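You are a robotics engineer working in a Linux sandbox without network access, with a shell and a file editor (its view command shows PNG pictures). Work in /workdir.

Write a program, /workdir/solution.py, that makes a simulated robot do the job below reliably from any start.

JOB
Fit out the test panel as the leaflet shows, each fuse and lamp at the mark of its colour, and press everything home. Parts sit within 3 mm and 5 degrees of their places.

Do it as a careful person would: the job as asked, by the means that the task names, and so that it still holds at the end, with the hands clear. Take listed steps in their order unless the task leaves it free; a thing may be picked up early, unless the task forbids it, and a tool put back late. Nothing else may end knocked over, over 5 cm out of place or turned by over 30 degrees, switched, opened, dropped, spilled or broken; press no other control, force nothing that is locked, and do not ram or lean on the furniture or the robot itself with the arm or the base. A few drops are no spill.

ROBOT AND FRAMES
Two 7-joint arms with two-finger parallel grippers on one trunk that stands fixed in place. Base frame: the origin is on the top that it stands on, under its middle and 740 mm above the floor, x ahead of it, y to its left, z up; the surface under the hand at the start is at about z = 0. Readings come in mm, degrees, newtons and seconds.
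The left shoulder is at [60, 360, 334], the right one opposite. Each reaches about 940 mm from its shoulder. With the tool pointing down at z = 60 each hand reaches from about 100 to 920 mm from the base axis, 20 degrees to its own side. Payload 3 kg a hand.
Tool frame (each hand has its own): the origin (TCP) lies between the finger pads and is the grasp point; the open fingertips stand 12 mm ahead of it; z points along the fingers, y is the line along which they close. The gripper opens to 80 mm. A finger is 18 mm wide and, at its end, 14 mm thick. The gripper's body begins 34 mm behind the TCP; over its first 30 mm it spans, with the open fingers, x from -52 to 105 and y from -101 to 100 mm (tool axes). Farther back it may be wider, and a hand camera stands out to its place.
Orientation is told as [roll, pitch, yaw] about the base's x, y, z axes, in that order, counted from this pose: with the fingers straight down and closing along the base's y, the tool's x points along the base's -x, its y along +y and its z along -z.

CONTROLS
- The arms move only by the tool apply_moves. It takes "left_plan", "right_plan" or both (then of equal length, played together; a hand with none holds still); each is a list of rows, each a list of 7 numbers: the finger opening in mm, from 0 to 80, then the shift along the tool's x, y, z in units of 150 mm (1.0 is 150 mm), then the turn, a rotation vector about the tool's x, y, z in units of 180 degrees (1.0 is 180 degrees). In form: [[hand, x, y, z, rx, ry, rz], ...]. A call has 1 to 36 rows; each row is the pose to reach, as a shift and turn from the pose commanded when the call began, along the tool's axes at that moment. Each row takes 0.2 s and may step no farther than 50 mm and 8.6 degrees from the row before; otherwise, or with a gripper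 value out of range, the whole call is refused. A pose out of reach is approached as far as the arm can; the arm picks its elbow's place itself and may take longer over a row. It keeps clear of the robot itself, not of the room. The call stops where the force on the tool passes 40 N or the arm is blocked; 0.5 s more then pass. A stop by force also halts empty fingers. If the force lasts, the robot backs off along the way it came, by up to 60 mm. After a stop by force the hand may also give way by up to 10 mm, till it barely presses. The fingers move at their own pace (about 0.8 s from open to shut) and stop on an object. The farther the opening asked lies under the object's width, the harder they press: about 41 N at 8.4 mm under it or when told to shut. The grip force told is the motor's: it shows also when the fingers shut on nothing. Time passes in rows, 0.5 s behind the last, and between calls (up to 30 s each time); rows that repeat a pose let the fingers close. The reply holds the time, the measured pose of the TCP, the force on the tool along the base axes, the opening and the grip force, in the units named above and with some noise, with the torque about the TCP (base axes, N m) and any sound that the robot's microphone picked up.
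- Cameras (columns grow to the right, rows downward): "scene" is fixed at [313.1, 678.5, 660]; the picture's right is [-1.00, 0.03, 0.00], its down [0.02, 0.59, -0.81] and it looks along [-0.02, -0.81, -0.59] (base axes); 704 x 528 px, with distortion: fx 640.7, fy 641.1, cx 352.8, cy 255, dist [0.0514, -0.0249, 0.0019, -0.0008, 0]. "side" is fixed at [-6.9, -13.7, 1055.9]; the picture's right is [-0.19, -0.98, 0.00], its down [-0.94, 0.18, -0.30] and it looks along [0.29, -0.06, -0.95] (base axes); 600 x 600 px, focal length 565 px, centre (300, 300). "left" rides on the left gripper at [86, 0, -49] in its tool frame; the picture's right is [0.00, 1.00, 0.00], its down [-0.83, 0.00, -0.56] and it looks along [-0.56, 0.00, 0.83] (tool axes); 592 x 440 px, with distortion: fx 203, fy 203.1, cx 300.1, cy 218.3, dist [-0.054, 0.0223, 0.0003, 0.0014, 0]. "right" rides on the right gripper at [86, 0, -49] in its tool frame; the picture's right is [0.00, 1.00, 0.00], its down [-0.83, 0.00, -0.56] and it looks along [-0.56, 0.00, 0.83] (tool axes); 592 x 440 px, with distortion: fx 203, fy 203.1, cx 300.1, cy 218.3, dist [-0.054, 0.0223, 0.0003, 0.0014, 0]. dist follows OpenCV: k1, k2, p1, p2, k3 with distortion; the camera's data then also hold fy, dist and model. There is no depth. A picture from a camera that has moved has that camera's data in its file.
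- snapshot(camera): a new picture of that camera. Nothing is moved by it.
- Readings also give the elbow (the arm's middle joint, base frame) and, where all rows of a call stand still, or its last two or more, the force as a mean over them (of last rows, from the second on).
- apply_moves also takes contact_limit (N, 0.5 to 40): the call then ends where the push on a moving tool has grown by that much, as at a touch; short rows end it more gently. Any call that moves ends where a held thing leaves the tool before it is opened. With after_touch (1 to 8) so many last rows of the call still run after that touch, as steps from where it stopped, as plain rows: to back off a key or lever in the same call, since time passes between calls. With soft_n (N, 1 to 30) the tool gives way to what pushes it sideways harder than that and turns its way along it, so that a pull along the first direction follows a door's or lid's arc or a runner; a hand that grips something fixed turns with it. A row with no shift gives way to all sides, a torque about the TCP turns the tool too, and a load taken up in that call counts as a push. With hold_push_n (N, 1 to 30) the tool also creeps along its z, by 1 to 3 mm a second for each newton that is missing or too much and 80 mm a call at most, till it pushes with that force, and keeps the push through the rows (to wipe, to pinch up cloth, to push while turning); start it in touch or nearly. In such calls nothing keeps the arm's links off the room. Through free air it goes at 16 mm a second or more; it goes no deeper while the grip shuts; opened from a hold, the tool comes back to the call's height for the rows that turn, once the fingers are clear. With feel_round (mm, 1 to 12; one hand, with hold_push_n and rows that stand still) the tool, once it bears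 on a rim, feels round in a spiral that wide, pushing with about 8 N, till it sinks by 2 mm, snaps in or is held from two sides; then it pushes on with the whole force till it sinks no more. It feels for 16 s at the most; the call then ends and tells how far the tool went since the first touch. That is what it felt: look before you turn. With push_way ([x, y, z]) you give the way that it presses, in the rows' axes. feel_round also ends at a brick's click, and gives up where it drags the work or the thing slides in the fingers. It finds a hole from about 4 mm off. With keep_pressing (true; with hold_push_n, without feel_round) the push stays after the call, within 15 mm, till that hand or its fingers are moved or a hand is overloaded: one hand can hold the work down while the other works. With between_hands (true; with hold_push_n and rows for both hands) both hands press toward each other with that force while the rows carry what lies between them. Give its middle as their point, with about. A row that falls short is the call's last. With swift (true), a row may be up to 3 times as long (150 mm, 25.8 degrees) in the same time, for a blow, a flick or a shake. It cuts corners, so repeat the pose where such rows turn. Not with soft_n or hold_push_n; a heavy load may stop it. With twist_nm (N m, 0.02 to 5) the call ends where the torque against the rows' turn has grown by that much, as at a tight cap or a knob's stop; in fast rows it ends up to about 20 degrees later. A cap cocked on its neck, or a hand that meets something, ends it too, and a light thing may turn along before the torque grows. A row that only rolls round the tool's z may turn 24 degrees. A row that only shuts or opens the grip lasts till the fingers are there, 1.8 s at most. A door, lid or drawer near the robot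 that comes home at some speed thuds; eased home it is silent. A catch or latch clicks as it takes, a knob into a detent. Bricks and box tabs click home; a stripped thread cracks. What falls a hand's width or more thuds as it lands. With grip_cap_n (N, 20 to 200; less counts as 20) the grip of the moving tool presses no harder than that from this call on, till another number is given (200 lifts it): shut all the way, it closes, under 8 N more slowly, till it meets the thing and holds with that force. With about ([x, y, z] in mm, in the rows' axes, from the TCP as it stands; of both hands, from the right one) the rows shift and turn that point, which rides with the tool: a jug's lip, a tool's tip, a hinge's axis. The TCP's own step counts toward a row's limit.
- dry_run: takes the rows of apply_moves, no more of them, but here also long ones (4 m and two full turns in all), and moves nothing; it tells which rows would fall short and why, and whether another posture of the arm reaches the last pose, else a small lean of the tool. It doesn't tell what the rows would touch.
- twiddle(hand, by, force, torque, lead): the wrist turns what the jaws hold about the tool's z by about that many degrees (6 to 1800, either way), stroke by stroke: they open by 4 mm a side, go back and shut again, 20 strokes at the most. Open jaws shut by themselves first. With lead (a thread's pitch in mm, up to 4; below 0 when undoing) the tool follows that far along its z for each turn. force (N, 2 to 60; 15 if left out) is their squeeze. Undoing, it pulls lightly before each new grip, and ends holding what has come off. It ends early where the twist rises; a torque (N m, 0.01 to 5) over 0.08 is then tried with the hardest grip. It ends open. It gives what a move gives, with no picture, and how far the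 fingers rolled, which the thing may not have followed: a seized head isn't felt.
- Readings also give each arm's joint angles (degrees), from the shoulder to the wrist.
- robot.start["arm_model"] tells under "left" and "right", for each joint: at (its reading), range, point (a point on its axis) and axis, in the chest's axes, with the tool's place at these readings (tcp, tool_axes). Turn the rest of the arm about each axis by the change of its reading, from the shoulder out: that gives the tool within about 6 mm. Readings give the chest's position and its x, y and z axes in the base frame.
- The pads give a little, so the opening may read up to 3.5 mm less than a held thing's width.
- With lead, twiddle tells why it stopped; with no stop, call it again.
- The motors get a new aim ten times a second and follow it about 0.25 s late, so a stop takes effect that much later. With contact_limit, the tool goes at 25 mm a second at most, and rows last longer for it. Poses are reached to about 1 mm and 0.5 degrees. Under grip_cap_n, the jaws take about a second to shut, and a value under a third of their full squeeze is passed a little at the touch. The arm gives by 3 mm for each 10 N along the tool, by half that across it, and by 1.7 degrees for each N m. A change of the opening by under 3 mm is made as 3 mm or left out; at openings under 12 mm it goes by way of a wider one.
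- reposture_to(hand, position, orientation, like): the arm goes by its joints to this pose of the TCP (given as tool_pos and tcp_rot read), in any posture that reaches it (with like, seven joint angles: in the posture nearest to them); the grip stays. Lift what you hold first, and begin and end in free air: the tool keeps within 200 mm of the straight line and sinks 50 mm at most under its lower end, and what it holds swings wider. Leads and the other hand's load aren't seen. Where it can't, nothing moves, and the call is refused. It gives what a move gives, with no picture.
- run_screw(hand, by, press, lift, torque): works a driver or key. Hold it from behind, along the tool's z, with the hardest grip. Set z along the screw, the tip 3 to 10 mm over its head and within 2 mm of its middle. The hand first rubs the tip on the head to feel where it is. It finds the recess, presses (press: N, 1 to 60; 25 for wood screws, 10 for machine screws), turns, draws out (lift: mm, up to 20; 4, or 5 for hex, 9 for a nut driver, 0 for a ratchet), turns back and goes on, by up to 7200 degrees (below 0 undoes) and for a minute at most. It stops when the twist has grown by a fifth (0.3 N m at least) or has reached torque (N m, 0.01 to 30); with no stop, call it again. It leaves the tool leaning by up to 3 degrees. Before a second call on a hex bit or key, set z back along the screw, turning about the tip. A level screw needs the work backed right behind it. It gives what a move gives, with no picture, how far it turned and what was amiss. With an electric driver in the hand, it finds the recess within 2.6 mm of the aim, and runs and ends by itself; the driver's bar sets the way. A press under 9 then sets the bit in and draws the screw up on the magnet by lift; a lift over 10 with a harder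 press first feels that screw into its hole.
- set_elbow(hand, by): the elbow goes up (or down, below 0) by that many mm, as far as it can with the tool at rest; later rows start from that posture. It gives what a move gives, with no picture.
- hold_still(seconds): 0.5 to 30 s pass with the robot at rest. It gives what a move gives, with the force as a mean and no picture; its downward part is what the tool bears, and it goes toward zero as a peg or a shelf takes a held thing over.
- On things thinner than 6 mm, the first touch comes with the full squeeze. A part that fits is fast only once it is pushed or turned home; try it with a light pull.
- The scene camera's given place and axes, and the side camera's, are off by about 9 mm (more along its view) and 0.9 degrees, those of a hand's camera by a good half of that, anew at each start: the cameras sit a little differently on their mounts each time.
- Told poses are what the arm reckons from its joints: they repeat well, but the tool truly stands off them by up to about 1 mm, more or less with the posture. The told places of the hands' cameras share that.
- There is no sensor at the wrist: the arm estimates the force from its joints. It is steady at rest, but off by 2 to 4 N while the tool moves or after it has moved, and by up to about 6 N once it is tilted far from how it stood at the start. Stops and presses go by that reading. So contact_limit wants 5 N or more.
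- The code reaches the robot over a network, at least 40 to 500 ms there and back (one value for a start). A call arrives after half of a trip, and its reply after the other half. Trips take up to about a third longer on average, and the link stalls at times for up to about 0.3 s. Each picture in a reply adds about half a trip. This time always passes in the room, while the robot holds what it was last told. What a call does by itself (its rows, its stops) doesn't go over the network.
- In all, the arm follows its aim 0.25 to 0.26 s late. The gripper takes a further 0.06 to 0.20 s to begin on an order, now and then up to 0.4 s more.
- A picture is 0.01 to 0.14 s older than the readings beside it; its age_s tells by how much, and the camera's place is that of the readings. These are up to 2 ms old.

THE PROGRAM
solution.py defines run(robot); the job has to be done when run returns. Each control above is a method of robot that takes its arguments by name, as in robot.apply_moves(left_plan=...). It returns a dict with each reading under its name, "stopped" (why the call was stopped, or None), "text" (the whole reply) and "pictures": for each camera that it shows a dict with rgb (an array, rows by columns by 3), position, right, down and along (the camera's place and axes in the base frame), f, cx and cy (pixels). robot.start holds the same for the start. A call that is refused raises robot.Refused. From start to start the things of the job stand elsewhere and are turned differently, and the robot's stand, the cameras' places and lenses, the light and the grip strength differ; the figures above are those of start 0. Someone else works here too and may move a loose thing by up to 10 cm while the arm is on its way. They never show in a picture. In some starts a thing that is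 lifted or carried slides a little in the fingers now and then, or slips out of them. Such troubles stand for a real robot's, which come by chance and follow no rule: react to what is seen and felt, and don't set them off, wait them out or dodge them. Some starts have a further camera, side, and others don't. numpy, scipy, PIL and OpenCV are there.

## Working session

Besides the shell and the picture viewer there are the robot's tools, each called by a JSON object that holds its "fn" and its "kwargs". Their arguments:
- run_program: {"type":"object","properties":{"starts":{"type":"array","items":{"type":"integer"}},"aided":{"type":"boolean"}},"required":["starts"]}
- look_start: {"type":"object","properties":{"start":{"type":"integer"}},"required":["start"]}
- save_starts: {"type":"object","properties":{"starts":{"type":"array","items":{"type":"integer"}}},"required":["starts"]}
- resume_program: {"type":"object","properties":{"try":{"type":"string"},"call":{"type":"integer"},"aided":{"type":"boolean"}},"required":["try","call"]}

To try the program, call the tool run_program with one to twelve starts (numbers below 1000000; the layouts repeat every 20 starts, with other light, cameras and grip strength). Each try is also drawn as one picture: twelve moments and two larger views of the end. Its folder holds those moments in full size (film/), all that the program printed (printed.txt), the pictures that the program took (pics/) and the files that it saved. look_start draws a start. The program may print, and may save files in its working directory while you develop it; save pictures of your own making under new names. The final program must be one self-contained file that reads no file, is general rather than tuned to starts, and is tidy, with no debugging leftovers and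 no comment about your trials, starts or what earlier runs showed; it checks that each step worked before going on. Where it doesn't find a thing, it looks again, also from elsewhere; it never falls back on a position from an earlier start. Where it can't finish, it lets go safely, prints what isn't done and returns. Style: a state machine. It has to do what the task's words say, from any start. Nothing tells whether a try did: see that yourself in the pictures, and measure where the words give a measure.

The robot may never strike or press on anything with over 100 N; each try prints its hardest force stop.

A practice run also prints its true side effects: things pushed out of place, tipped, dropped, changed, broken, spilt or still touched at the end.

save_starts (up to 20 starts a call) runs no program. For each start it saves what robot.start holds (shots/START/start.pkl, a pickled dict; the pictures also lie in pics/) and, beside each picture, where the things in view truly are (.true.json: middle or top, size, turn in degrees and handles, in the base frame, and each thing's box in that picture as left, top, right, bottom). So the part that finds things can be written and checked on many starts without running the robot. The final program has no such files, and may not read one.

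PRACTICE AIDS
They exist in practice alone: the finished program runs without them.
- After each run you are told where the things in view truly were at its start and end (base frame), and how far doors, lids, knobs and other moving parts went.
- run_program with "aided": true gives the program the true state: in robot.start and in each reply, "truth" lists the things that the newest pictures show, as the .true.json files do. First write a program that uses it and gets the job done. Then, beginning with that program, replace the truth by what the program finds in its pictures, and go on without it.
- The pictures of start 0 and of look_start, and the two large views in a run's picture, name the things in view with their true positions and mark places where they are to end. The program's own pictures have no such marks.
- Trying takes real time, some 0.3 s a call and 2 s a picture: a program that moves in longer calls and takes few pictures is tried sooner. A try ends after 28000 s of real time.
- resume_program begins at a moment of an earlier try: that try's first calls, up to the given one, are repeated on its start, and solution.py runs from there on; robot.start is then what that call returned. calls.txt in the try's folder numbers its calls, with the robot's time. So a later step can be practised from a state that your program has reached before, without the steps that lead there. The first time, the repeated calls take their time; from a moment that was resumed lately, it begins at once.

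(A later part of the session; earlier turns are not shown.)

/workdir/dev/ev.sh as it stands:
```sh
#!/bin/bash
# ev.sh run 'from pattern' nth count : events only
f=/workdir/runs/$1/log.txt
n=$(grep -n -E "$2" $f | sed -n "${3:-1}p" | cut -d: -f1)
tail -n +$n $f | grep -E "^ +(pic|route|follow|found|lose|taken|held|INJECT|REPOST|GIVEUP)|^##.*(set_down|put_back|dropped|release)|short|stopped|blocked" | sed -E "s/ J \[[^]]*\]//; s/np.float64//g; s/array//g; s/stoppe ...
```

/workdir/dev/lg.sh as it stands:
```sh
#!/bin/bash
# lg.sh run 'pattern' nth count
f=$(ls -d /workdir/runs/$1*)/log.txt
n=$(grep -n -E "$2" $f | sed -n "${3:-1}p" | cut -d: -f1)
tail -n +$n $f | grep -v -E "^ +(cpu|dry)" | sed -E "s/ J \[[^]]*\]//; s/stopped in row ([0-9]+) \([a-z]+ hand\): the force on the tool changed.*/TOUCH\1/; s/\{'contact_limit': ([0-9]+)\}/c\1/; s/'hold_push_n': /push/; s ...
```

{"fn": "run_program", "kwargs": {"starts": [47,57,58,59,60,61,62,63,64,65]}}

```text
start 47: the program ran to its end; ended at 581 s after 412 calls; force stops 0; side effects: none; picture: runs/029_start47/film.png
truly, at the start (base frame, mm): big can capacitor middle [325.0, -355.0, 47.0], turned -90.0 degrees; small can capacitor middle [325.0, -435.0, 41.0], turned -90.0 degrees; red fuse middle [280.0, 159.0, 24.0], turned -90.0 degrees; yellow fuse middle [280.0, 94.0, 24.0], turned -90.0 degrees; blue fuse middle [280.0, 224.0, 24.0], turned -90.0 degrees; porcelain fuse cover middle [400.0, 225.0, 33.0], turned -90.0 degrees; porcelain fuse cover middle [400.0, 160.0, 33.0], turned -90.0 degrees; porcelain fuse cover middle [400.0, 95.0, 33.0], turned -90.0 degrees; red pilot lamp middle [205.0, 95.0, 31.0], turned -90.0 degrees; yellow pilot lamp middle [205.0, 225.0, 31.0],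 turned -90.0 degrees; blue pilot lamp middle [205.0, 160.0, 31.0], turned -90.0 degrees; mushroom knob middle [410.0, -395.0, 25.0], turned -90.0 degrees; plug-in relay middle [235.0, -355.0, 40.0], turned -90.0 degrees; plug-in relay middle [235.0, -435.0, 40.0], turned -90.0 degrees; test panel leaflet middle [595.0, -120.0, 133.0], turned -90.0 degrees
truly, at the end (base frame, mm): big can capacitor middle [338.0, -179.0, 71.0], turned -90.0 degrees; small can capacitor middle [338.0, -243.0, 65.0], turned -81.0 degrees; red fuse middle [241.0, 2.0, 56.0], turned -90.0 degrees; yellow fuse middle [241.0, -56.0, 56.0], turned -90.0 degrees; blue fuse middle [241.0, -114.0, 56.0], turned -90.0 degrees; porcelain fuse cover middle [240.0, 2.0, 57.0], turned -90.0 degrees; porcelain fuse cover middle [240.0, -56.0, 57.0], turned -90.0 degrees; porcelain fuse cover middle [240.0, -114.0, 57.0], turned -90.0 degrees; red pilot lamp middle [338.0, 2.0, 56.0], turned -89.0 degrees; yellow pilot lamp middle [338.0, -56.0, 56.0], turned -89.0 degrees; blue pilot lamp middle [338.0, -114.0, 56.0], turned -90.0 degrees; mushroom knob middle [278.0, -210.0, 59.0], turned -90.0 degrees; plug-in relay middle [218.0, -242.0, 65.0], turned -90.0 degrees; plug-in relay middle [218.0, -178.0, 65.0], turned -90.0 degrees; test panel middle [280.0, -120.0, 36.0], turned -90.0 degrees; panel parts board middle [325.0, -120.0, 13.0], turned -90.0 degrees
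All parts are fitted and pressed home.
small capacitor: PAGLXPS(327,-427,43 t0 h0)+=

start 57: the program ran to its end; ended at 564 s after 396 calls; force stops 0; side effects: none; picture: runs/029_start57/film.png
truly, at the start (base frame, mm): big can capacitor middle [325.0, -355.0, 47.0], turned -90.0 degrees; small can capacitor middle [325.0, -435.0, 41.0], turned -90.0 degrees; red fuse middle [280.0, 159.0, 24.0], turned -90.0 degrees; yellow fuse middle [280.0, 94.0, 24.0], turned -90.0 degrees; blue fuse middle [280.0, 224.0, 24.0], turned -90.0 degrees; porcelain fuse cover middle [400.0, 225.0, 33.0], turned -90.0 degrees; porcelain fuse cover middle [400.0, 160.0, 33.0], turned -90.0 degrees; porcelain fuse cover middle [400.0, 95.0, 33.0], turned -90.0 degrees; red pilot lamp middle [205.0, 95.0, 31.0], turned -90.0 degrees; yellow pilot lamp middle [205.0, 225.0, 31.0], turned -90.0 degrees; blue pilot lamp middle [205.0, 160.0, 31.0], turned -90.0 degrees; mushroom knob middle [410.0, -395.0, 25.0], turned -90.0 degrees; plug-in relay middle [235.0, -355.0, 40.0], turned -90.0 degrees; plug-in relay middle [235.0, -435.0, 40.0], turned -90.0 degrees; test panel leaflet middle [595.0, -120.0, 133.0], turned -90.0 degrees; panel parts board middle [325.0, -120.0, 13.0], turned -90.0 degrees
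truly, at the end (base frame, mm): big can capacitor middle [338.0, -178.0, 71.0], turned -90.0 degrees; small can capacitor middle [338.0, -242.0, 65.0], turned -90.0 degrees; red fuse middle [241.0, 2.0, 56.0], turned -90.0 degrees; yellow fuse middle [241.0, -56.0, 56.0], turned -90.0 degrees; blue fuse middle [241.0, -114.0, 56.0], turned -90.0 degrees; porcelain fuse cover middle [240.0, 2.0, 57.0], turned -90.0 degrees; porcelain fuse cover middle [240.0, -56.0, 57.0], turned -90.0 degrees; porcelain fuse cover middle [240.0, -114.0, 57.0], turned -90.0 degrees; red pilot lamp middle [338.0, 2.0, 56.0], turned -90.0 degrees; yellow pilot lamp middle [338.0, -56.0, 56.0], turned -89.0 degrees; blue pilot lamp middle [338.0, -114.0, 56.0], turned -90.0 degrees; mushroom knob middle [278.0, -210.0, 59.0], turned -90.0 degrees; plug-in relay middle [218.0, -242.0, 65.0], turned -90.0 degrees; plug-in relay middle [218.0, -178.0, 65.0], turned -90.0 degrees; test panel middle [280.0, -120.0, 36.0], turned -90.0 degrees; panel parts board middle [325.0, -120.0, 13.0], turned -90.0 degrees
All parts are fitted and pressed home.

start 58: the program ran to its end; ended at 622 s after 398 calls; force stops 0; side effects: none; picture: runs/029_start58/film.png
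truly, at the start (base frame, mm): big can capacitor middle [325.0, -355.0, 47.0], turned -90.0 degrees; small can capacitor middle [325.0, -435.0, 41.0], turned -90.0 degrees; red fuse middle [280.0, 159.0, 24.0], turned -90.0 degrees; yellow fuse middle [280.0, 94.0, 24.0], turned -90.0 degrees; blue fuse middle [280.0, 224.0, 24.0], turned -90.0 degrees; porcelain fuse cover middle [400.0, 225.0, 33.0], turned -90.0 degrees; porcelain fuse cover middle [400.0, 160.0, 33.0], turned -90.0 degrees; porcelain fuse cover middle [400.0, 95.0, 33.0], turned -90.0 degrees; red pilot lamp middle [205.0, 95.0, 31.0], turned -90.0 degrees; yellow pilot lamp middle [205.0, 225.0, 31.0], turned -90.0 degrees; blue pilot lamp middle [205.0, 160.0, 31.0], turned -90.0 degrees; mushroom knob middle [410.0, -395.0, 25.0], turned -90.0 degrees; plug-in relay middle [235.0, -355.0, 40.0], turned -90.0 degrees; plug-in relay middle [235.0, -435.0, 40.0], turned -90.0 degrees; test panel leaflet middle [595.0, -120.0, 133.0], turned -90.0 degrees; test panel middle [280.0, -120.0, 36.0], turned -90.0 degrees
truly, at the end (base frame, mm): big can capacitor middle [338.0, -178.0, 71.0], turned -90.0 degrees; small can capacitor middle [338.0, -242.0, 65.0], turned -90.0 degrees; red fuse middle [241.0, 2.0, 56.0], turned -90.0 degrees; yellow fuse middle [241.0, -56.0, 56.0], turned -90.0 degrees; blue fuse middle [241.0, -114.0, 56.0], turned -90.0 degrees; porcelain fuse cover middle [240.0, -56.0, 57.0], turned -90.0 degrees; porcelain fuse cover middle [240.0, -114.0, 57.0], turned -90.0 degrees; porcelain fuse cover middle [240.0, 2.0, 57.0], turned -90.0 degrees; red pilot lamp middle [338.0, 2.0, 56.0], turned -90.0 degrees; yellow pilot lamp middle [338.0, -56.0, 56.0], turned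 -91.0 degrees; blue pilot lamp middle [338.0, -114.0, 56.0], turned -90.0 degrees; mushroom knob middle [278.0, -210.0, 59.0], turned -90.0 degrees; plug-in relay middle [218.0, -242.0, 65.0], turned -90.0 degrees; plug-in relay middle [218.0, -178.0, 65.0], turned -90.0 degrees; test panel middle [280.0, -120.0, 36.0], turned -90.0 degrees; panel parts board middle [325.0, -120.0, 13.0], turned -90.0 degrees
All parts are fitted and pressed home.
knob: PAGLXPS(411,-395,29 t0 h0)+=

start 59: the program ran to its end; ended at 559 s after 378 calls; force stops 0; side effects: none; picture: runs/029_start59/film.png
truly, at the start (base frame, mm): big can capacitor middle [325.0, -355.0, 47.0], turned -90.0 degrees; small can capacitor middle [325.0, -435.0, 41.0], turned -90.0 degrees; red fuse middle [280.0, 159.0, 24.0], turned -90.0 degrees; yellow fuse middle [280.0, 94.0, 24.0], turned -90.0 degrees; blue fuse middle [280.0, 224.0, 24.0], turned -90.0 degrees; porcelain fuse cover middle [400.0, 225.0, 33.0], turned -90.0 degrees; porcelain fuse cover middle [400.0, 160.0, 33.0], turned -90.0 degrees; porcelain fuse cover middle [400.0, 95.0, 33.0], turned -90.0 degrees; red pilot lamp middle [205.0, 95.0, 31.0], turned -90.0 degrees; yellow pilot lamp middle [205.0, 225.0, 31.0], turned -90.0 degrees; blue pilot lamp middle [205.0, 160.0, 31.0], turned -90.0 degrees; mushroom knob middle [410.0, -395.0, 25.0], turned -90.0 degrees; plug-in relay middle [235.0, -355.0, 40.0], turned -90.0 degrees; plug-in relay middle [235.0, -435.0, 40.0], turned -90.0 degrees; test panel leaflet middle [595.0, -120.0, 133.0], turned -90.0 degrees; panel parts board middle [325.0, -120.0, 13.0], turned -90.0 degrees
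truly, at the end (base frame, mm): big can capacitor middle [338.0, -178.0, 71.0], turned -90.0 degrees; small can capacitor middle [338.0, -241.0, 65.0], turned -90.0 degrees; red fuse middle [241.0, 2.0, 56.0], turned -90.0 degrees; yellow fuse middle [241.0, -56.0, 56.0], turned -90.0 degrees; blue fuse middle [241.0, -114.0, 56.0], turned -90.0 degrees; porcelain fuse cover middle [240.0, 2.0, 57.0], turned -90.0 degrees; porcelain fuse cover middle [240.0, -56.0, 57.0], turned -90.0 degrees; porcelain fuse cover middle [240.0, -114.0, 57.0], turned -90.0 degrees; red pilot lamp middle [338.0, 2.0, 56.0], turned -90.0 degrees; yellow pilot lamp middle [338.0, -56.0, 56.0], turned -91.0 degrees; blue pilot lamp middle [338.0, -114.0, 56.0], turned -90.0 degrees; mushroom knob middle [278.0, -210.0, 59.0], turned -90.0 degrees; plug-in relay middle [218.0, -242.0, 65.0], turned -90.0 degrees; plug-in relay middle [218.0, -178.0, 65.0], turned -90.0 degrees; towel middle [123.0, 600.0, 20.0], its own corners [[53.0, 643.0, 1.0], [10.0, 548.0, 16.0], [268.0, 559.0, 1.0], [219.0, 689.0, 1.0]], 28% lying open; test panel middle [280.0, -120.0, 36.0], turned -90.0 degrees
All parts are fitted and pressed home.

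start 60: the program ran to its end; ended at 602 s after 375 calls; force stops 0; side effects: none; picture: runs/029_start60/film.png
truly, at the start (base frame, mm): big can capacitor middle [325.0, -355.0, 47.0], turned -90.0 degrees; small can capacitor middle [325.0, -435.0, 41.0], turned -90.0 degrees; red fuse middle [280.0, 159.0, 24.0], turned -90.0 degrees; yellow fuse middle [280.0, 94.0, 24.0], turned -90.0 degrees; blue fuse middle [280.0, 224.0, 24.0], turned -90.0 degrees; porcelain fuse cover middle [400.0, 225.0, 33.0], turned -90.0 degrees; porcelain fuse cover middle [400.0, 160.0, 33.0], turned -90.0 degrees; porcelain fuse cover middle [400.0, 95.0, 33.0], turned -90.0 degrees; red pilot lamp middle [205.0, 95.0, 31.0], turned -90.0 degrees; yellow pilot lamp middle [205.0, 225.0, 31.0], turned -90.0 degrees; blue pilot lamp middle [205.0, 160.0, 31.0], turned -90.0 degrees; mushroom knob middle [410.0, -395.0, 25.0], turned -90.0 degrees; plug-in relay middle [235.0, -355.0, 40.0], turned -90.0 degrees; plug-in relay middle [235.0, -435.0, 40.0], turned -90.0 degrees; test panel leaflet middle [599.0, -98.0, 133.0], turned -91.0 degrees; test panel middle [280.0, -120.0, 36.0], turned -90.0 degrees
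truly, at the end (base frame, mm): big can capacitor middle [337.0, -178.0, 71.0], turned -90.0 degrees; small can capacitor middle [337.0, -242.0, 65.0], turned -90.0 degrees; red fuse middle [241.0, 2.0, 56.0], turned -90.0 degrees; yellow fuse middle [241.0, -56.0, 56.0], turned -90.0 degrees; blue fuse middle [241.0, -114.0, 56.0], turned -90.0 degrees; porcelain fuse cover middle [240.0, 2.0, 57.0], turned -90.0 degrees; porcelain fuse cover middle [240.0, -114.0, 57.0], turned -90.0 degrees; porcelain fuse cover middle [240.0, -56.0, 57.0], turned -90.0 degrees; red pilot lamp middle [338.0, 2.0, 56.0], turned -90.0 degrees; yellow pilot lamp middle [338.0, -56.0, 56.0], turned -91.0 degrees; blue pilot lamp middle [338.0, -114.0, 56.0], turned -89.0 degrees; mushroom knob middle [278.0, -210.0, 59.0], turned -90.0 degrees; plug-in relay middle [218.0, -242.0, 65.0], turned -90.0 degrees; plug-in relay middle [218.0, -178.0, 65.0], turned -90.0 degrees; test panel middle [280.0, -120.0, 36.0], turned -90.0 degrees; panel parts board middle [325.0, -120.0, 13.0], turned -90.0 degrees
All parts are fitted and pressed home.

start 61: the program ran to its end; ended at 629 s after 377 calls; force stops 0; side effects: none; picture: runs/029_start61/film.png
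truly, at the start (base frame, mm): big can capacitor middle [325.0, -355.0, 47.0], turned -90.0 degrees; small can capacitor middle [325.0, -435.0, 41.0], turned -90.0 degrees; red fuse middle [280.0, 159.0, 24.0], turned -90.0 degrees; yellow fuse middle [280.0, 94.0, 24.0], turned -90.0 degrees; blue fuse middle [280.0, 224.0, 24.0], turned -90.0 degrees; porcelain fuse cover middle [400.0, 225.0, 33.0], turned -90.0 degrees; porcelain fuse cover middle [400.0, 160.0, 33.0], turned -90.0 degrees; porcelain fuse cover middle [400.0, 95.0, 33.0], turned -90.0 degrees; red pilot lamp middle [205.0, 95.0, 31.0], turned -90.0 degrees; yellow pilot lamp middle [205.0, 225.0, 31.0], turned -90.0 degrees; blue pilot lamp middle [205.0, 160.0, 31.0], turned -90.0 degrees; mushroom knob middle [410.0, -395.0, 25.0], turned -90.0 degrees; plug-in relay middle [235.0, -355.0, 40.0], turned -90.0 degrees; plug-in relay middle [235.0, -435.0, 40.0], turned -90.0 degrees; test panel leaflet middle [596.0, -129.0, 133.0], turned -90.0 degrees; panel parts board middle [325.0, -120.0, 13.0], turned -90.0 degrees
truly, at the end (base frame, mm): big can capacitor middle [338.0, -178.0, 71.0], turned -90.0 degrees; small can capacitor middle [338.0, -242.0, 65.0], turned -90.0 degrees; red fuse middle [241.0, 2.0, 56.0], turned -90.0 degrees; yellow fuse middle [240.0, -56.0, 56.0], turned -90.0 degrees; blue fuse middle [241.0, -114.0, 56.0], turned -90.0 degrees; porcelain fuse cover middle [240.0, 2.0, 57.0], turned -90.0 degrees; porcelain fuse cover middle [240.0, -114.0, 57.0], turned -90.0 degrees; porcelain fuse cover middle [240.0, -56.0, 57.0], turned -90.0 degrees; red pilot lamp middle [338.0, 2.0, 56.0], turned -89.0 degrees; yellow pilot lamp middle [338.0, -56.0, 56.0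], turned -90.0 degrees; blue pilot lamp middle [338.0, -114.0, 56.0], turned -90.0 degrees; mushroom knob middle [278.0, -210.0, 59.0], turned -89.0 degrees; plug-in relay middle [218.0, -242.0, 65.0], turned -90.0 degrees; plug-in relay middle [218.0, -178.0, 65.0], turned -90.0 degrees; towel middle [123.0, 600.0, 20.0], its own corners [[53.0, 643.0, 1.0], [10.0, 548.0, 16.0], [268.0, 559.0, 1.0], [219.0, 689.0, 1.0]], 28% lying open; test panel middle [280.0, -120.0, 36.0], turned -90.0 degrees
All parts are fitted and pressed home.

start 62: the program ran to its end; ended at 744 s after 513 calls; force stops 0; side effects: none; picture: runs/029_start62/film.png
truly, at the start (base frame, mm): big can capacitor middle [325.0, -355.0, 47.0], turned -90.0 degrees; small can capacitor middle [325.0, -435.0, 41.0], turned -90.0 degrees; red fuse middle [280.0, 159.0, 24.0], turned -90.0 degrees; yellow fuse middle [280.0, 94.0, 24.0], turned -90.0 degrees; blue fuse middle [280.0, 224.0, 24.0], turned -90.0 degrees; porcelain fuse cover middle [400.0, 225.0, 33.0], turned -90.0 degrees; porcelain fuse cover middle [400.0, 160.0, 33.0], turned -90.0 degrees; porcelain fuse cover middle [400.0, 95.0, 33.0], turned -90.0 degrees; red pilot lamp middle [205.0, 95.0, 31.0], turned -90.0 degrees; yellow pilot lamp middle [205.0, 225.0, 31.0], turned -90.0 degrees; blue pilot lamp middle [205.0, 160.0, 31.0], turned -90.0 degrees; mushroom knob middle [410.0, -395.0, 25.0], turned -90.0 degrees; plug-in relay middle [235.0, -355.0, 40.0], turned -90.0 degrees; plug-in relay middle [235.0, -435.0, 40.0], turned -90.0 degrees; test panel leaflet middle [599.0, -112.0, 133.0], turned -91.0 degrees; panel parts board middle [325.0, -120.0, 13.0], turned -90.0 degrees
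truly, at the end (base frame, mm): big can capacitor middle [325.0, -355.0, 47.0], turned -90.0 degrees; small can capacitor middle [325.0, -435.0, 41.0], turned -90.0 degrees; red fuse middle [241.0, 2.0, 56.0], turned -90.0 degrees; yellow fuse middle [240.0, -56.0, 56.0], turned -90.0 degrees; blue fuse middle [240.0, -114.0, 56.0], turned -90.0 degrees; porcelain fuse cover middle [401.0, 205.0, 33.0], turned 84.0 degrees; porcelain fuse cover middle [240.0, -114.0, 57.0], turned -90.0 degrees; porcelain fuse cover middle [400.0, 95.0, 33.0], turned -90.0 degrees; red pilot lamp middle [205.0, 95.0, 31.0], turned -90.0 degrees; yellow pilot lamp middle [205.0, 225.0, 31.0], turned -90.0 degrees; blue pilot lamp middle [205.0, 160.0, 31.0], turned -90.0 degrees; mushroom knob middle [410.0, -395.0, 25.0], turned -90.0 degrees; plug-in relay middle [235.0, -355.0, 40.0], turned -90.0 degrees; plug-in relay middle [235.0, -435.0, 40.0], turned -90.0 degrees; towel middle [123.0, 600.0, 20.0], its own corners [[53.0, 642.0, 1.0], [11.0, 548.0, 16.0], [268.0, 559.0, 1.0], [219.0, 688.0, 1.0]], 28% lying open; test panel middle [280.0, -120.0, 36.0], turned -90.0 degrees
Not done: fuse cover, fuse cover, blue lamp, yellow lamp, red lamp, small capacitor, big capacitor, knob, relay, relay
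fuse cover: PAGLXPS(407,183,28 t90 h-92)PAGPAPA!PS(399,197,40 t81 h-96~)PAPA!PS(399,197,40 t81 h-96~)PAPA!PS(3...39 t81 h-96~)PAPZ

start 63: the program ran to its end; ended at 650 s after 399 calls; force stops 0; side effects: none; picture: runs/029_start63/film.png
truly, at the start (base frame, mm): big can capacitor middle [325.0, -355.0, 47.0], turned -90.0 degrees; small can capacitor middle [325.0, -435.0, 41.0], turned -90.0 degrees; red fuse middle [280.0, 159.0, 24.0], turned -90.0 degrees; yellow fuse middle [280.0, 94.0, 24.0], turned -90.0 degrees; blue fuse middle [280.0, 224.0, 24.0], turned -90.0 degrees; porcelain fuse cover middle [400.0, 225.0, 33.0], turned -90.0 degrees; porcelain fuse cover middle [400.0, 160.0, 33.0], turned -90.0 degrees; porcelain fuse cover middle [400.0, 95.0, 33.0], turned -90.0 degrees; red pilot lamp middle [205.0, 95.0, 31.0], turned -90.0 degrees; yellow pilot lamp middle [205.0, 225.0, 31.0], turned -90.0 degrees; blue pilot lamp middle [205.0, 160.0, 31.0], turned -90.0 degrees; mushroom knob middle [410.0, -395.0, 25.0], turned -90.0 degrees; plug-in relay middle [235.0, -355.0, 40.0], turned -90.0 degrees; plug-in relay middle [235.0, -435.0, 40.0], turned -90.0 degrees; test panel leaflet middle [597.0, -8.0, 133.0], turned -91.0 degrees; panel parts board middle [325.0, -120.0, 13.0], turned -90.0 degrees
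truly, at the end (base frame, mm): big can capacitor middle [338.0, -178.0, 71.0], turned -90.0 degrees; small can capacitor middle [338.0, -242.0, 65.0], turned -90.0 degrees; red fuse middle [241.0, 2.0, 56.0], turned -90.0 degrees; yellow fuse middle [241.0, -56.0, 57.0], turned -90.0 degrees; blue fuse middle [241.0, -114.0, 56.0], turned -90.0 degrees; porcelain fuse cover middle [240.0, 2.0, 57.0], turned -90.0 degrees; porcelain fuse cover middle [240.0, -114.0, 57.0], turned -90.0 degrees; porcelain fuse cover middle [240.0, -56.0, 57.0], turned -90.0 degrees; red pilot lamp middle [338.0, 2.0, 56.0], turned -90.0 degrees; yellow pilot lamp middle [338.0, -56.0, 56.0], turned -91.0 degrees; blue pilot lamp middle [338.0, -114.0, 56.0], turned -90.0 degrees; mushroom knob middle [278.0, -210.0, 59.0], turned -90.0 degrees; plug-in relay middle [218.0, -242.0, 65.0], turned -90.0 degrees; plug-in relay middle [219.0, -178.0, 65.0], turned -90.0 degrees; towel middle [123.0, 600.0, 20.0], its own corners [[53.0, 642.0, 1.0], [11.0, 548.0, 16.0], [268.0, 559.0, 1.0], [219.0, 688.0, 1.0]], 28% lying open; test panel middle [280.0, -120.0, 36.0], turned -90.0 degrees
All parts are fitted and pressed home.

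start 64: the program ran to its end; ended at 551 s after 393 calls; force stops 0; side effects: none; picture: runs/029_start64/film.png
truly, at the start (base frame, mm): big can capacitor middle [325.0, -355.0, 47.0], turned -90.0 degrees; small can capacitor middle [325.0, -435.0, 41.0], turned -90.0 degrees; red fuse middle [280.0, 159.0, 24.0], turned -90.0 degrees; yellow fuse middle [280.0, 94.0, 24.0], turned -90.0 degrees; blue fuse middle [280.0, 224.0, 24.0], turned -90.0 degrees; porcelain fuse cover middle [400.0, 225.0, 33.0], turned -90.0 degrees; porcelain fuse cover middle [400.0, 160.0, 33.0], turned -90.0 degrees; porcelain fuse cover middle [400.0, 95.0, 33.0], turned -90.0 degrees; red pilot lamp middle [205.0, 95.0, 31.0], turned -90.0 degrees; yellow pilot lamp middle [205.0, 225.0, 31.0], turned -90.0 degrees; blue pilot lamp middle [205.0, 160.0, 31.0], turned -90.0 degrees; mushroom knob middle [410.0, -395.0, 25.0], turned -90.0 degrees; plug-in relay middle [235.0, -355.0, 40.0], turned -90.0 degrees; plug-in relay middle [235.0, -435.0, 40.0], turned -90.0 degrees; test panel leaflet middle [601.0, -110.0, 133.0], turned -90.0 degrees; panel parts board middle [325.0, -120.0, 13.0], turned -90.0 degrees
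truly, at the end (base frame, mm): big can capacitor middle [338.0, -178.0, 71.0], turned -90.0 degrees; small can capacitor middle [338.0, -242.0, 65.0], turned -90.0 degrees; red fuse middle [241.0, 2.0, 56.0], turned -90.0 degrees; yellow fuse middle [241.0, -56.0, 56.0], turned -90.0 degrees; blue fuse middle [241.0, -114.0, 56.0], turned -90.0 degrees; porcelain fuse cover middle [240.0, -56.0, 57.0], turned -90.0 degrees; porcelain fuse cover middle [240.0, -114.0, 57.0], turned -90.0 degrees; porcelain fuse cover middle [240.0, 2.0, 57.0], turned -90.0 degrees; red pilot lamp middle [338.0, 2.0, 56.0], turned -90.0 degrees; yellow pilot lamp middle [338.0, -56.0, 56.0], turned -90.0 degrees; blue pilot lamp middle [338.0, -114.0, 56.0], turned -90.0 degrees; mushroom knob middle [278.0, -210.0, 59.0], turned -90.0 degrees; plug-in relay middle [218.0, -242.0, 65.0], turned -90.0 degrees; plug-in relay middle [218.0, -178.0, 65.0], turned -90.0 degrees; test panel middle [280.0, -120.0, 36.0], turned -90.0 degrees; panel parts board middle [325.0, -120.0, 13.0], turned -90.0 degrees
All parts are fitted and pressed home.
red fuse: PA+=

start 65: the program ran to its end; ended at 616 s after 390 calls; force stops 0; side effects: none; picture: runs/029_start65/film.png
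truly, at the start (base frame, mm): big can capacitor middle [325.0, -355.0, 47.0], turned -90.0 degrees; small can capacitor middle [325.0, -435.0, 41.0], turned -90.0 degrees; red fuse middle [280.0, 159.0, 24.0], turned -90.0 degrees; yellow fuse middle [280.0, 94.0, 24.0], turned -90.0 degrees; blue fuse middle [280.0, 224.0, 24.0], turned -90.0 degrees; porcelain fuse cover middle [400.0, 225.0, 33.0], turned -90.0 degrees; porcelain fuse cover middle [400.0, 160.0, 33.0], turned -90.0 degrees; porcelain fuse cover middle [400.0, 95.0, 33.0], turned -90.0 degrees; red pilot lamp middle [205.0, 95.0, 31.0], turned -90.0 degrees; yellow pilot lamp middle [205.0, 225.0, 31.0], turned -90.0 degrees; blue pilot lamp middle [205.0, 160.0, 31.0], turned -90.0 degrees; mushroom knob middle [410.0, -395.0, 25.0], turned -90.0 degrees; plug-in relay middle [235.0, -355.0, 40.0], turned -90.0 degrees; plug-in relay middle [235.0, -435.0, 40.0], turned -90.0 degrees; test panel leaflet middle [596.0, -121.0, 133.0], turned -89.0 degrees; panel parts board middle [325.0, -120.0, 13.0], turned -90.0 degrees
truly, at the end (base frame, mm): big can capacitor middle [338.0, -178.0, 71.0], turned -90.0 degrees; small can capacitor middle [338.0, -242.0, 65.0], turned -90.0 degrees; red fuse middle [241.0, 2.0, 56.0], turned -90.0 degrees; yellow fuse middle [241.0, -56.0, 56.0], turned -90.0 degrees; blue fuse middle [241.0, -114.0, 56.0], turned -90.0 degrees; porcelain fuse cover middle [240.0, -56.0, 57.0], turned -90.0 degrees; porcelain fuse cover middle [240.0, -114.0, 57.0], turned -90.0 degrees; porcelain fuse cover middle [240.0, 2.0, 57.0], turned -90.0 degrees; red pilot lamp middle [338.0, 2.0, 56.0], turned -90.0 degrees; yellow pilot lamp middle [338.0, -56.0, 56.0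], turned -90.0 degrees; blue pilot lamp middle [338.0, -114.0, 56.0], turned -89.0 degrees; mushroom knob middle [278.0, -210.0, 59.0], turned -90.0 degrees; plug-in relay middle [218.0, -242.0, 65.0], turned -90.0 degrees; plug-in relay middle [218.0, -178.0, 65.0], turned -90.0 degrees; towel middle [123.0, 600.0, 20.0], its own corners [[53.0, 642.0, 1.0], [11.0, 548.0, 16.0], [268.0, 559.0, 1.0], [219.0, 688.0, 1.0]], 28% lying open; test panel middle [280.0, -120.0, 36.0], turned -90.0 degrees
All parts are fitted and pressed home.
```

```bash
cd /workdir && grep -E "^ +(found|route)" runs/029_start62/log.txt | sed -n '4,6p;18,21p' | sed -E "s/np.float64//g; s/array//g; s/ +/ /g; s/\[ /[/g; s/\.,/,/g; s/\.\]/]/g; s/, /,/g" | cut -c1-120; dev/ev.sh 029_start62 'cover dropped' 1 24 130; echo; dev/lg.sh 029_start63 '## yellow fuse align' 1 22 130 | grep -v "^##"
```

```text
 found fuse cover (399,159,33 t0 h-180)
 found fuse cover (399,224,33 t0 h-0)
 found fuse cover (399,95,33 t0 h180)
 route (399,159,33 t0 h-180) stage 0 dry 3 effort 128 ('left',34,48,([399,159,43,0,15,-0]),([240,-114,67,0,15,0]))
 route (399,224,33 t0 h-0) stage 0 dry 3 effort 144 ('left',34,48,([399,224,43,-0,15,0]),([239,-56,67,0,15,0]))
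 found fuse cover (407,183,28 t90 h-92)
 route (407,183,28 t90 h-92) stage 1 dry 0 effort 2044 None
## fuse cover dropped
 found fuse cover (407,183,28 t90 h-92)
 route (407,183,28 t90 h-92) stage 1 dry 0 effort 2044 None
 route (407,183,28 t90 h-92) stage 2 dry 9 effort 1077 ('left',42,56,([407,183,31,-2,15,0]),([355,389,20,0,15,0]))
49: follow 3 (407,183,28 t91 h-92~) off 0.92 score 0.70
 route (407,183,28 t91 h-92~) stage 1 dry 0 effort 1908 None
 route (407,183,28 t91 h-92~) stage 2 dry 11 effort 1399 ('left',73,80,([407,173,30,88,14,-1]),([353,380,20,0,15,0]))
53: follow 3 (401,209,37 t92 h84~) off 28.41 score 0.70
 route (401,209,37 t92 h84~) stage 1 dry 7 effort 867 ('left',73,80,([402,220,37,83,57,-0]),([389,214,43,-90,-35,0]))
56: follow 3 (401,210,39 t89 h84~) off 1.99 score 0.35
 lose fuse cover 0.88
 found fuse cover (399,197,40 t81 h-96~)
 route (399,197,40 t81 h-96~) stage 1 dry 8 effort 1303 ('left',73,80,([398,187,44,84,-11,-0]),([354,377,39,-90,70,0]))
62: follow 3 (401,209,37 t92 h84~) off 12.40 score 0.74
 route (401,209,37 t92 h84~) stage 1 dry 7 effort 871 ('left',73,80,([402,220,37,84,57,0]),([389,214,43,-90,-35,0]))
65: follow 3 (401,210,39 t89 h84~) off 2.12 score 0.34
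 lose fuse cover 0.85
 found fuse cover (399,197,40 t81 h-96~)
 route (399,197,40 t81 h-96~) stage 1 dry 8 effort 1282 ('left',73,80,([398,187,44,84,-11,-1]),([354,377,39,-90,70,0]))
71: follow 3 (401,209,37 t92 h84~) off 12.08 score 0.73
 route (401,209,37 t92 h84~) stage 1 dry 7 effort 872 ('left',73,80,([402,219,37,84,57,0]),([389,214,43,-90,-35,0]))
74: follow 3 (401,210,39 t88 h84~) off 1.83 score 0.31
 lose fuse cover 0.83
 found fuse cover (399,197,39 t81 h-96~)

26: held True [-0.3 0.1 -13.5 -0.1 0. -0. ]
26: panel True [280. -120.1 35.7 0. ] seat [240. -56.1 48.7]
 mv 81 l 6 c8 [240.6 -56.6 79.4] [0. 5. -0.1] F [-0.2 -0.2 1.2] w 12.80 
27: held True [-0.3 0. -13.5 -0.1 -0.1 -0.1]
27: panel True [280.4 -120.1 35.8 0. ] seat [240.3 -56.1 48.8]
 mv 83 l 2 c8 [240.6 -56.6 79.5] [0. 5. -0.1] F [-0.2 -0.2 1.1] w 12.80 
 mv 84 l 9 c6 [240.9 -56.3 66.9] [0. 5. 0.] F [-0.2 -0.4 1.3] w 12.80 TOUCH8
 mv 85 l 14 {push22, s3} [240.4 -56.1 63.1] [-0.3 4.8 -0.1] F [-2.1 -0.1 23. ] w 12.80 
 off_seat [0.2 0.7 0.5] sup 0.15
 mv 86 l 6 {push5, s3} [240.4 -56.1 63.1] [-0.1 4.9 -0.1] F [-0.3 -3.3 5.4] w 12.80 
 mv 87 l 14 {push25, s3} [240.4 -56.1 62.9] [-0.1 5.5 0. ] F [-0.9 -0.4 25. ] w 12.80 
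 off_seat [0.3 0.5 0.5] sup 0.15
 mv 88 l 6 {push5, s3} [240.4 -56.1 62.9] [0.1 5.7 0. ] F [1.9 -4.1 4.1] w 12.80 
 mv 89 l 3 [240.4 -56.1 62.9] [0.1 5.7 0. ] F [-0.2 -1. 0.5] w 20.60 
 mv 90 l 4 [238.9 -54.6 95.1] [0.6 5.5 0.1] F [0.1 -0.1 -0.3] w 20.60 
28: panel True [279.9 -120.2 35.8 0.1] seat [239.8 -56.2 48.8]
 off_seat [0.1 -0.3 0.7] sup 0.62
```

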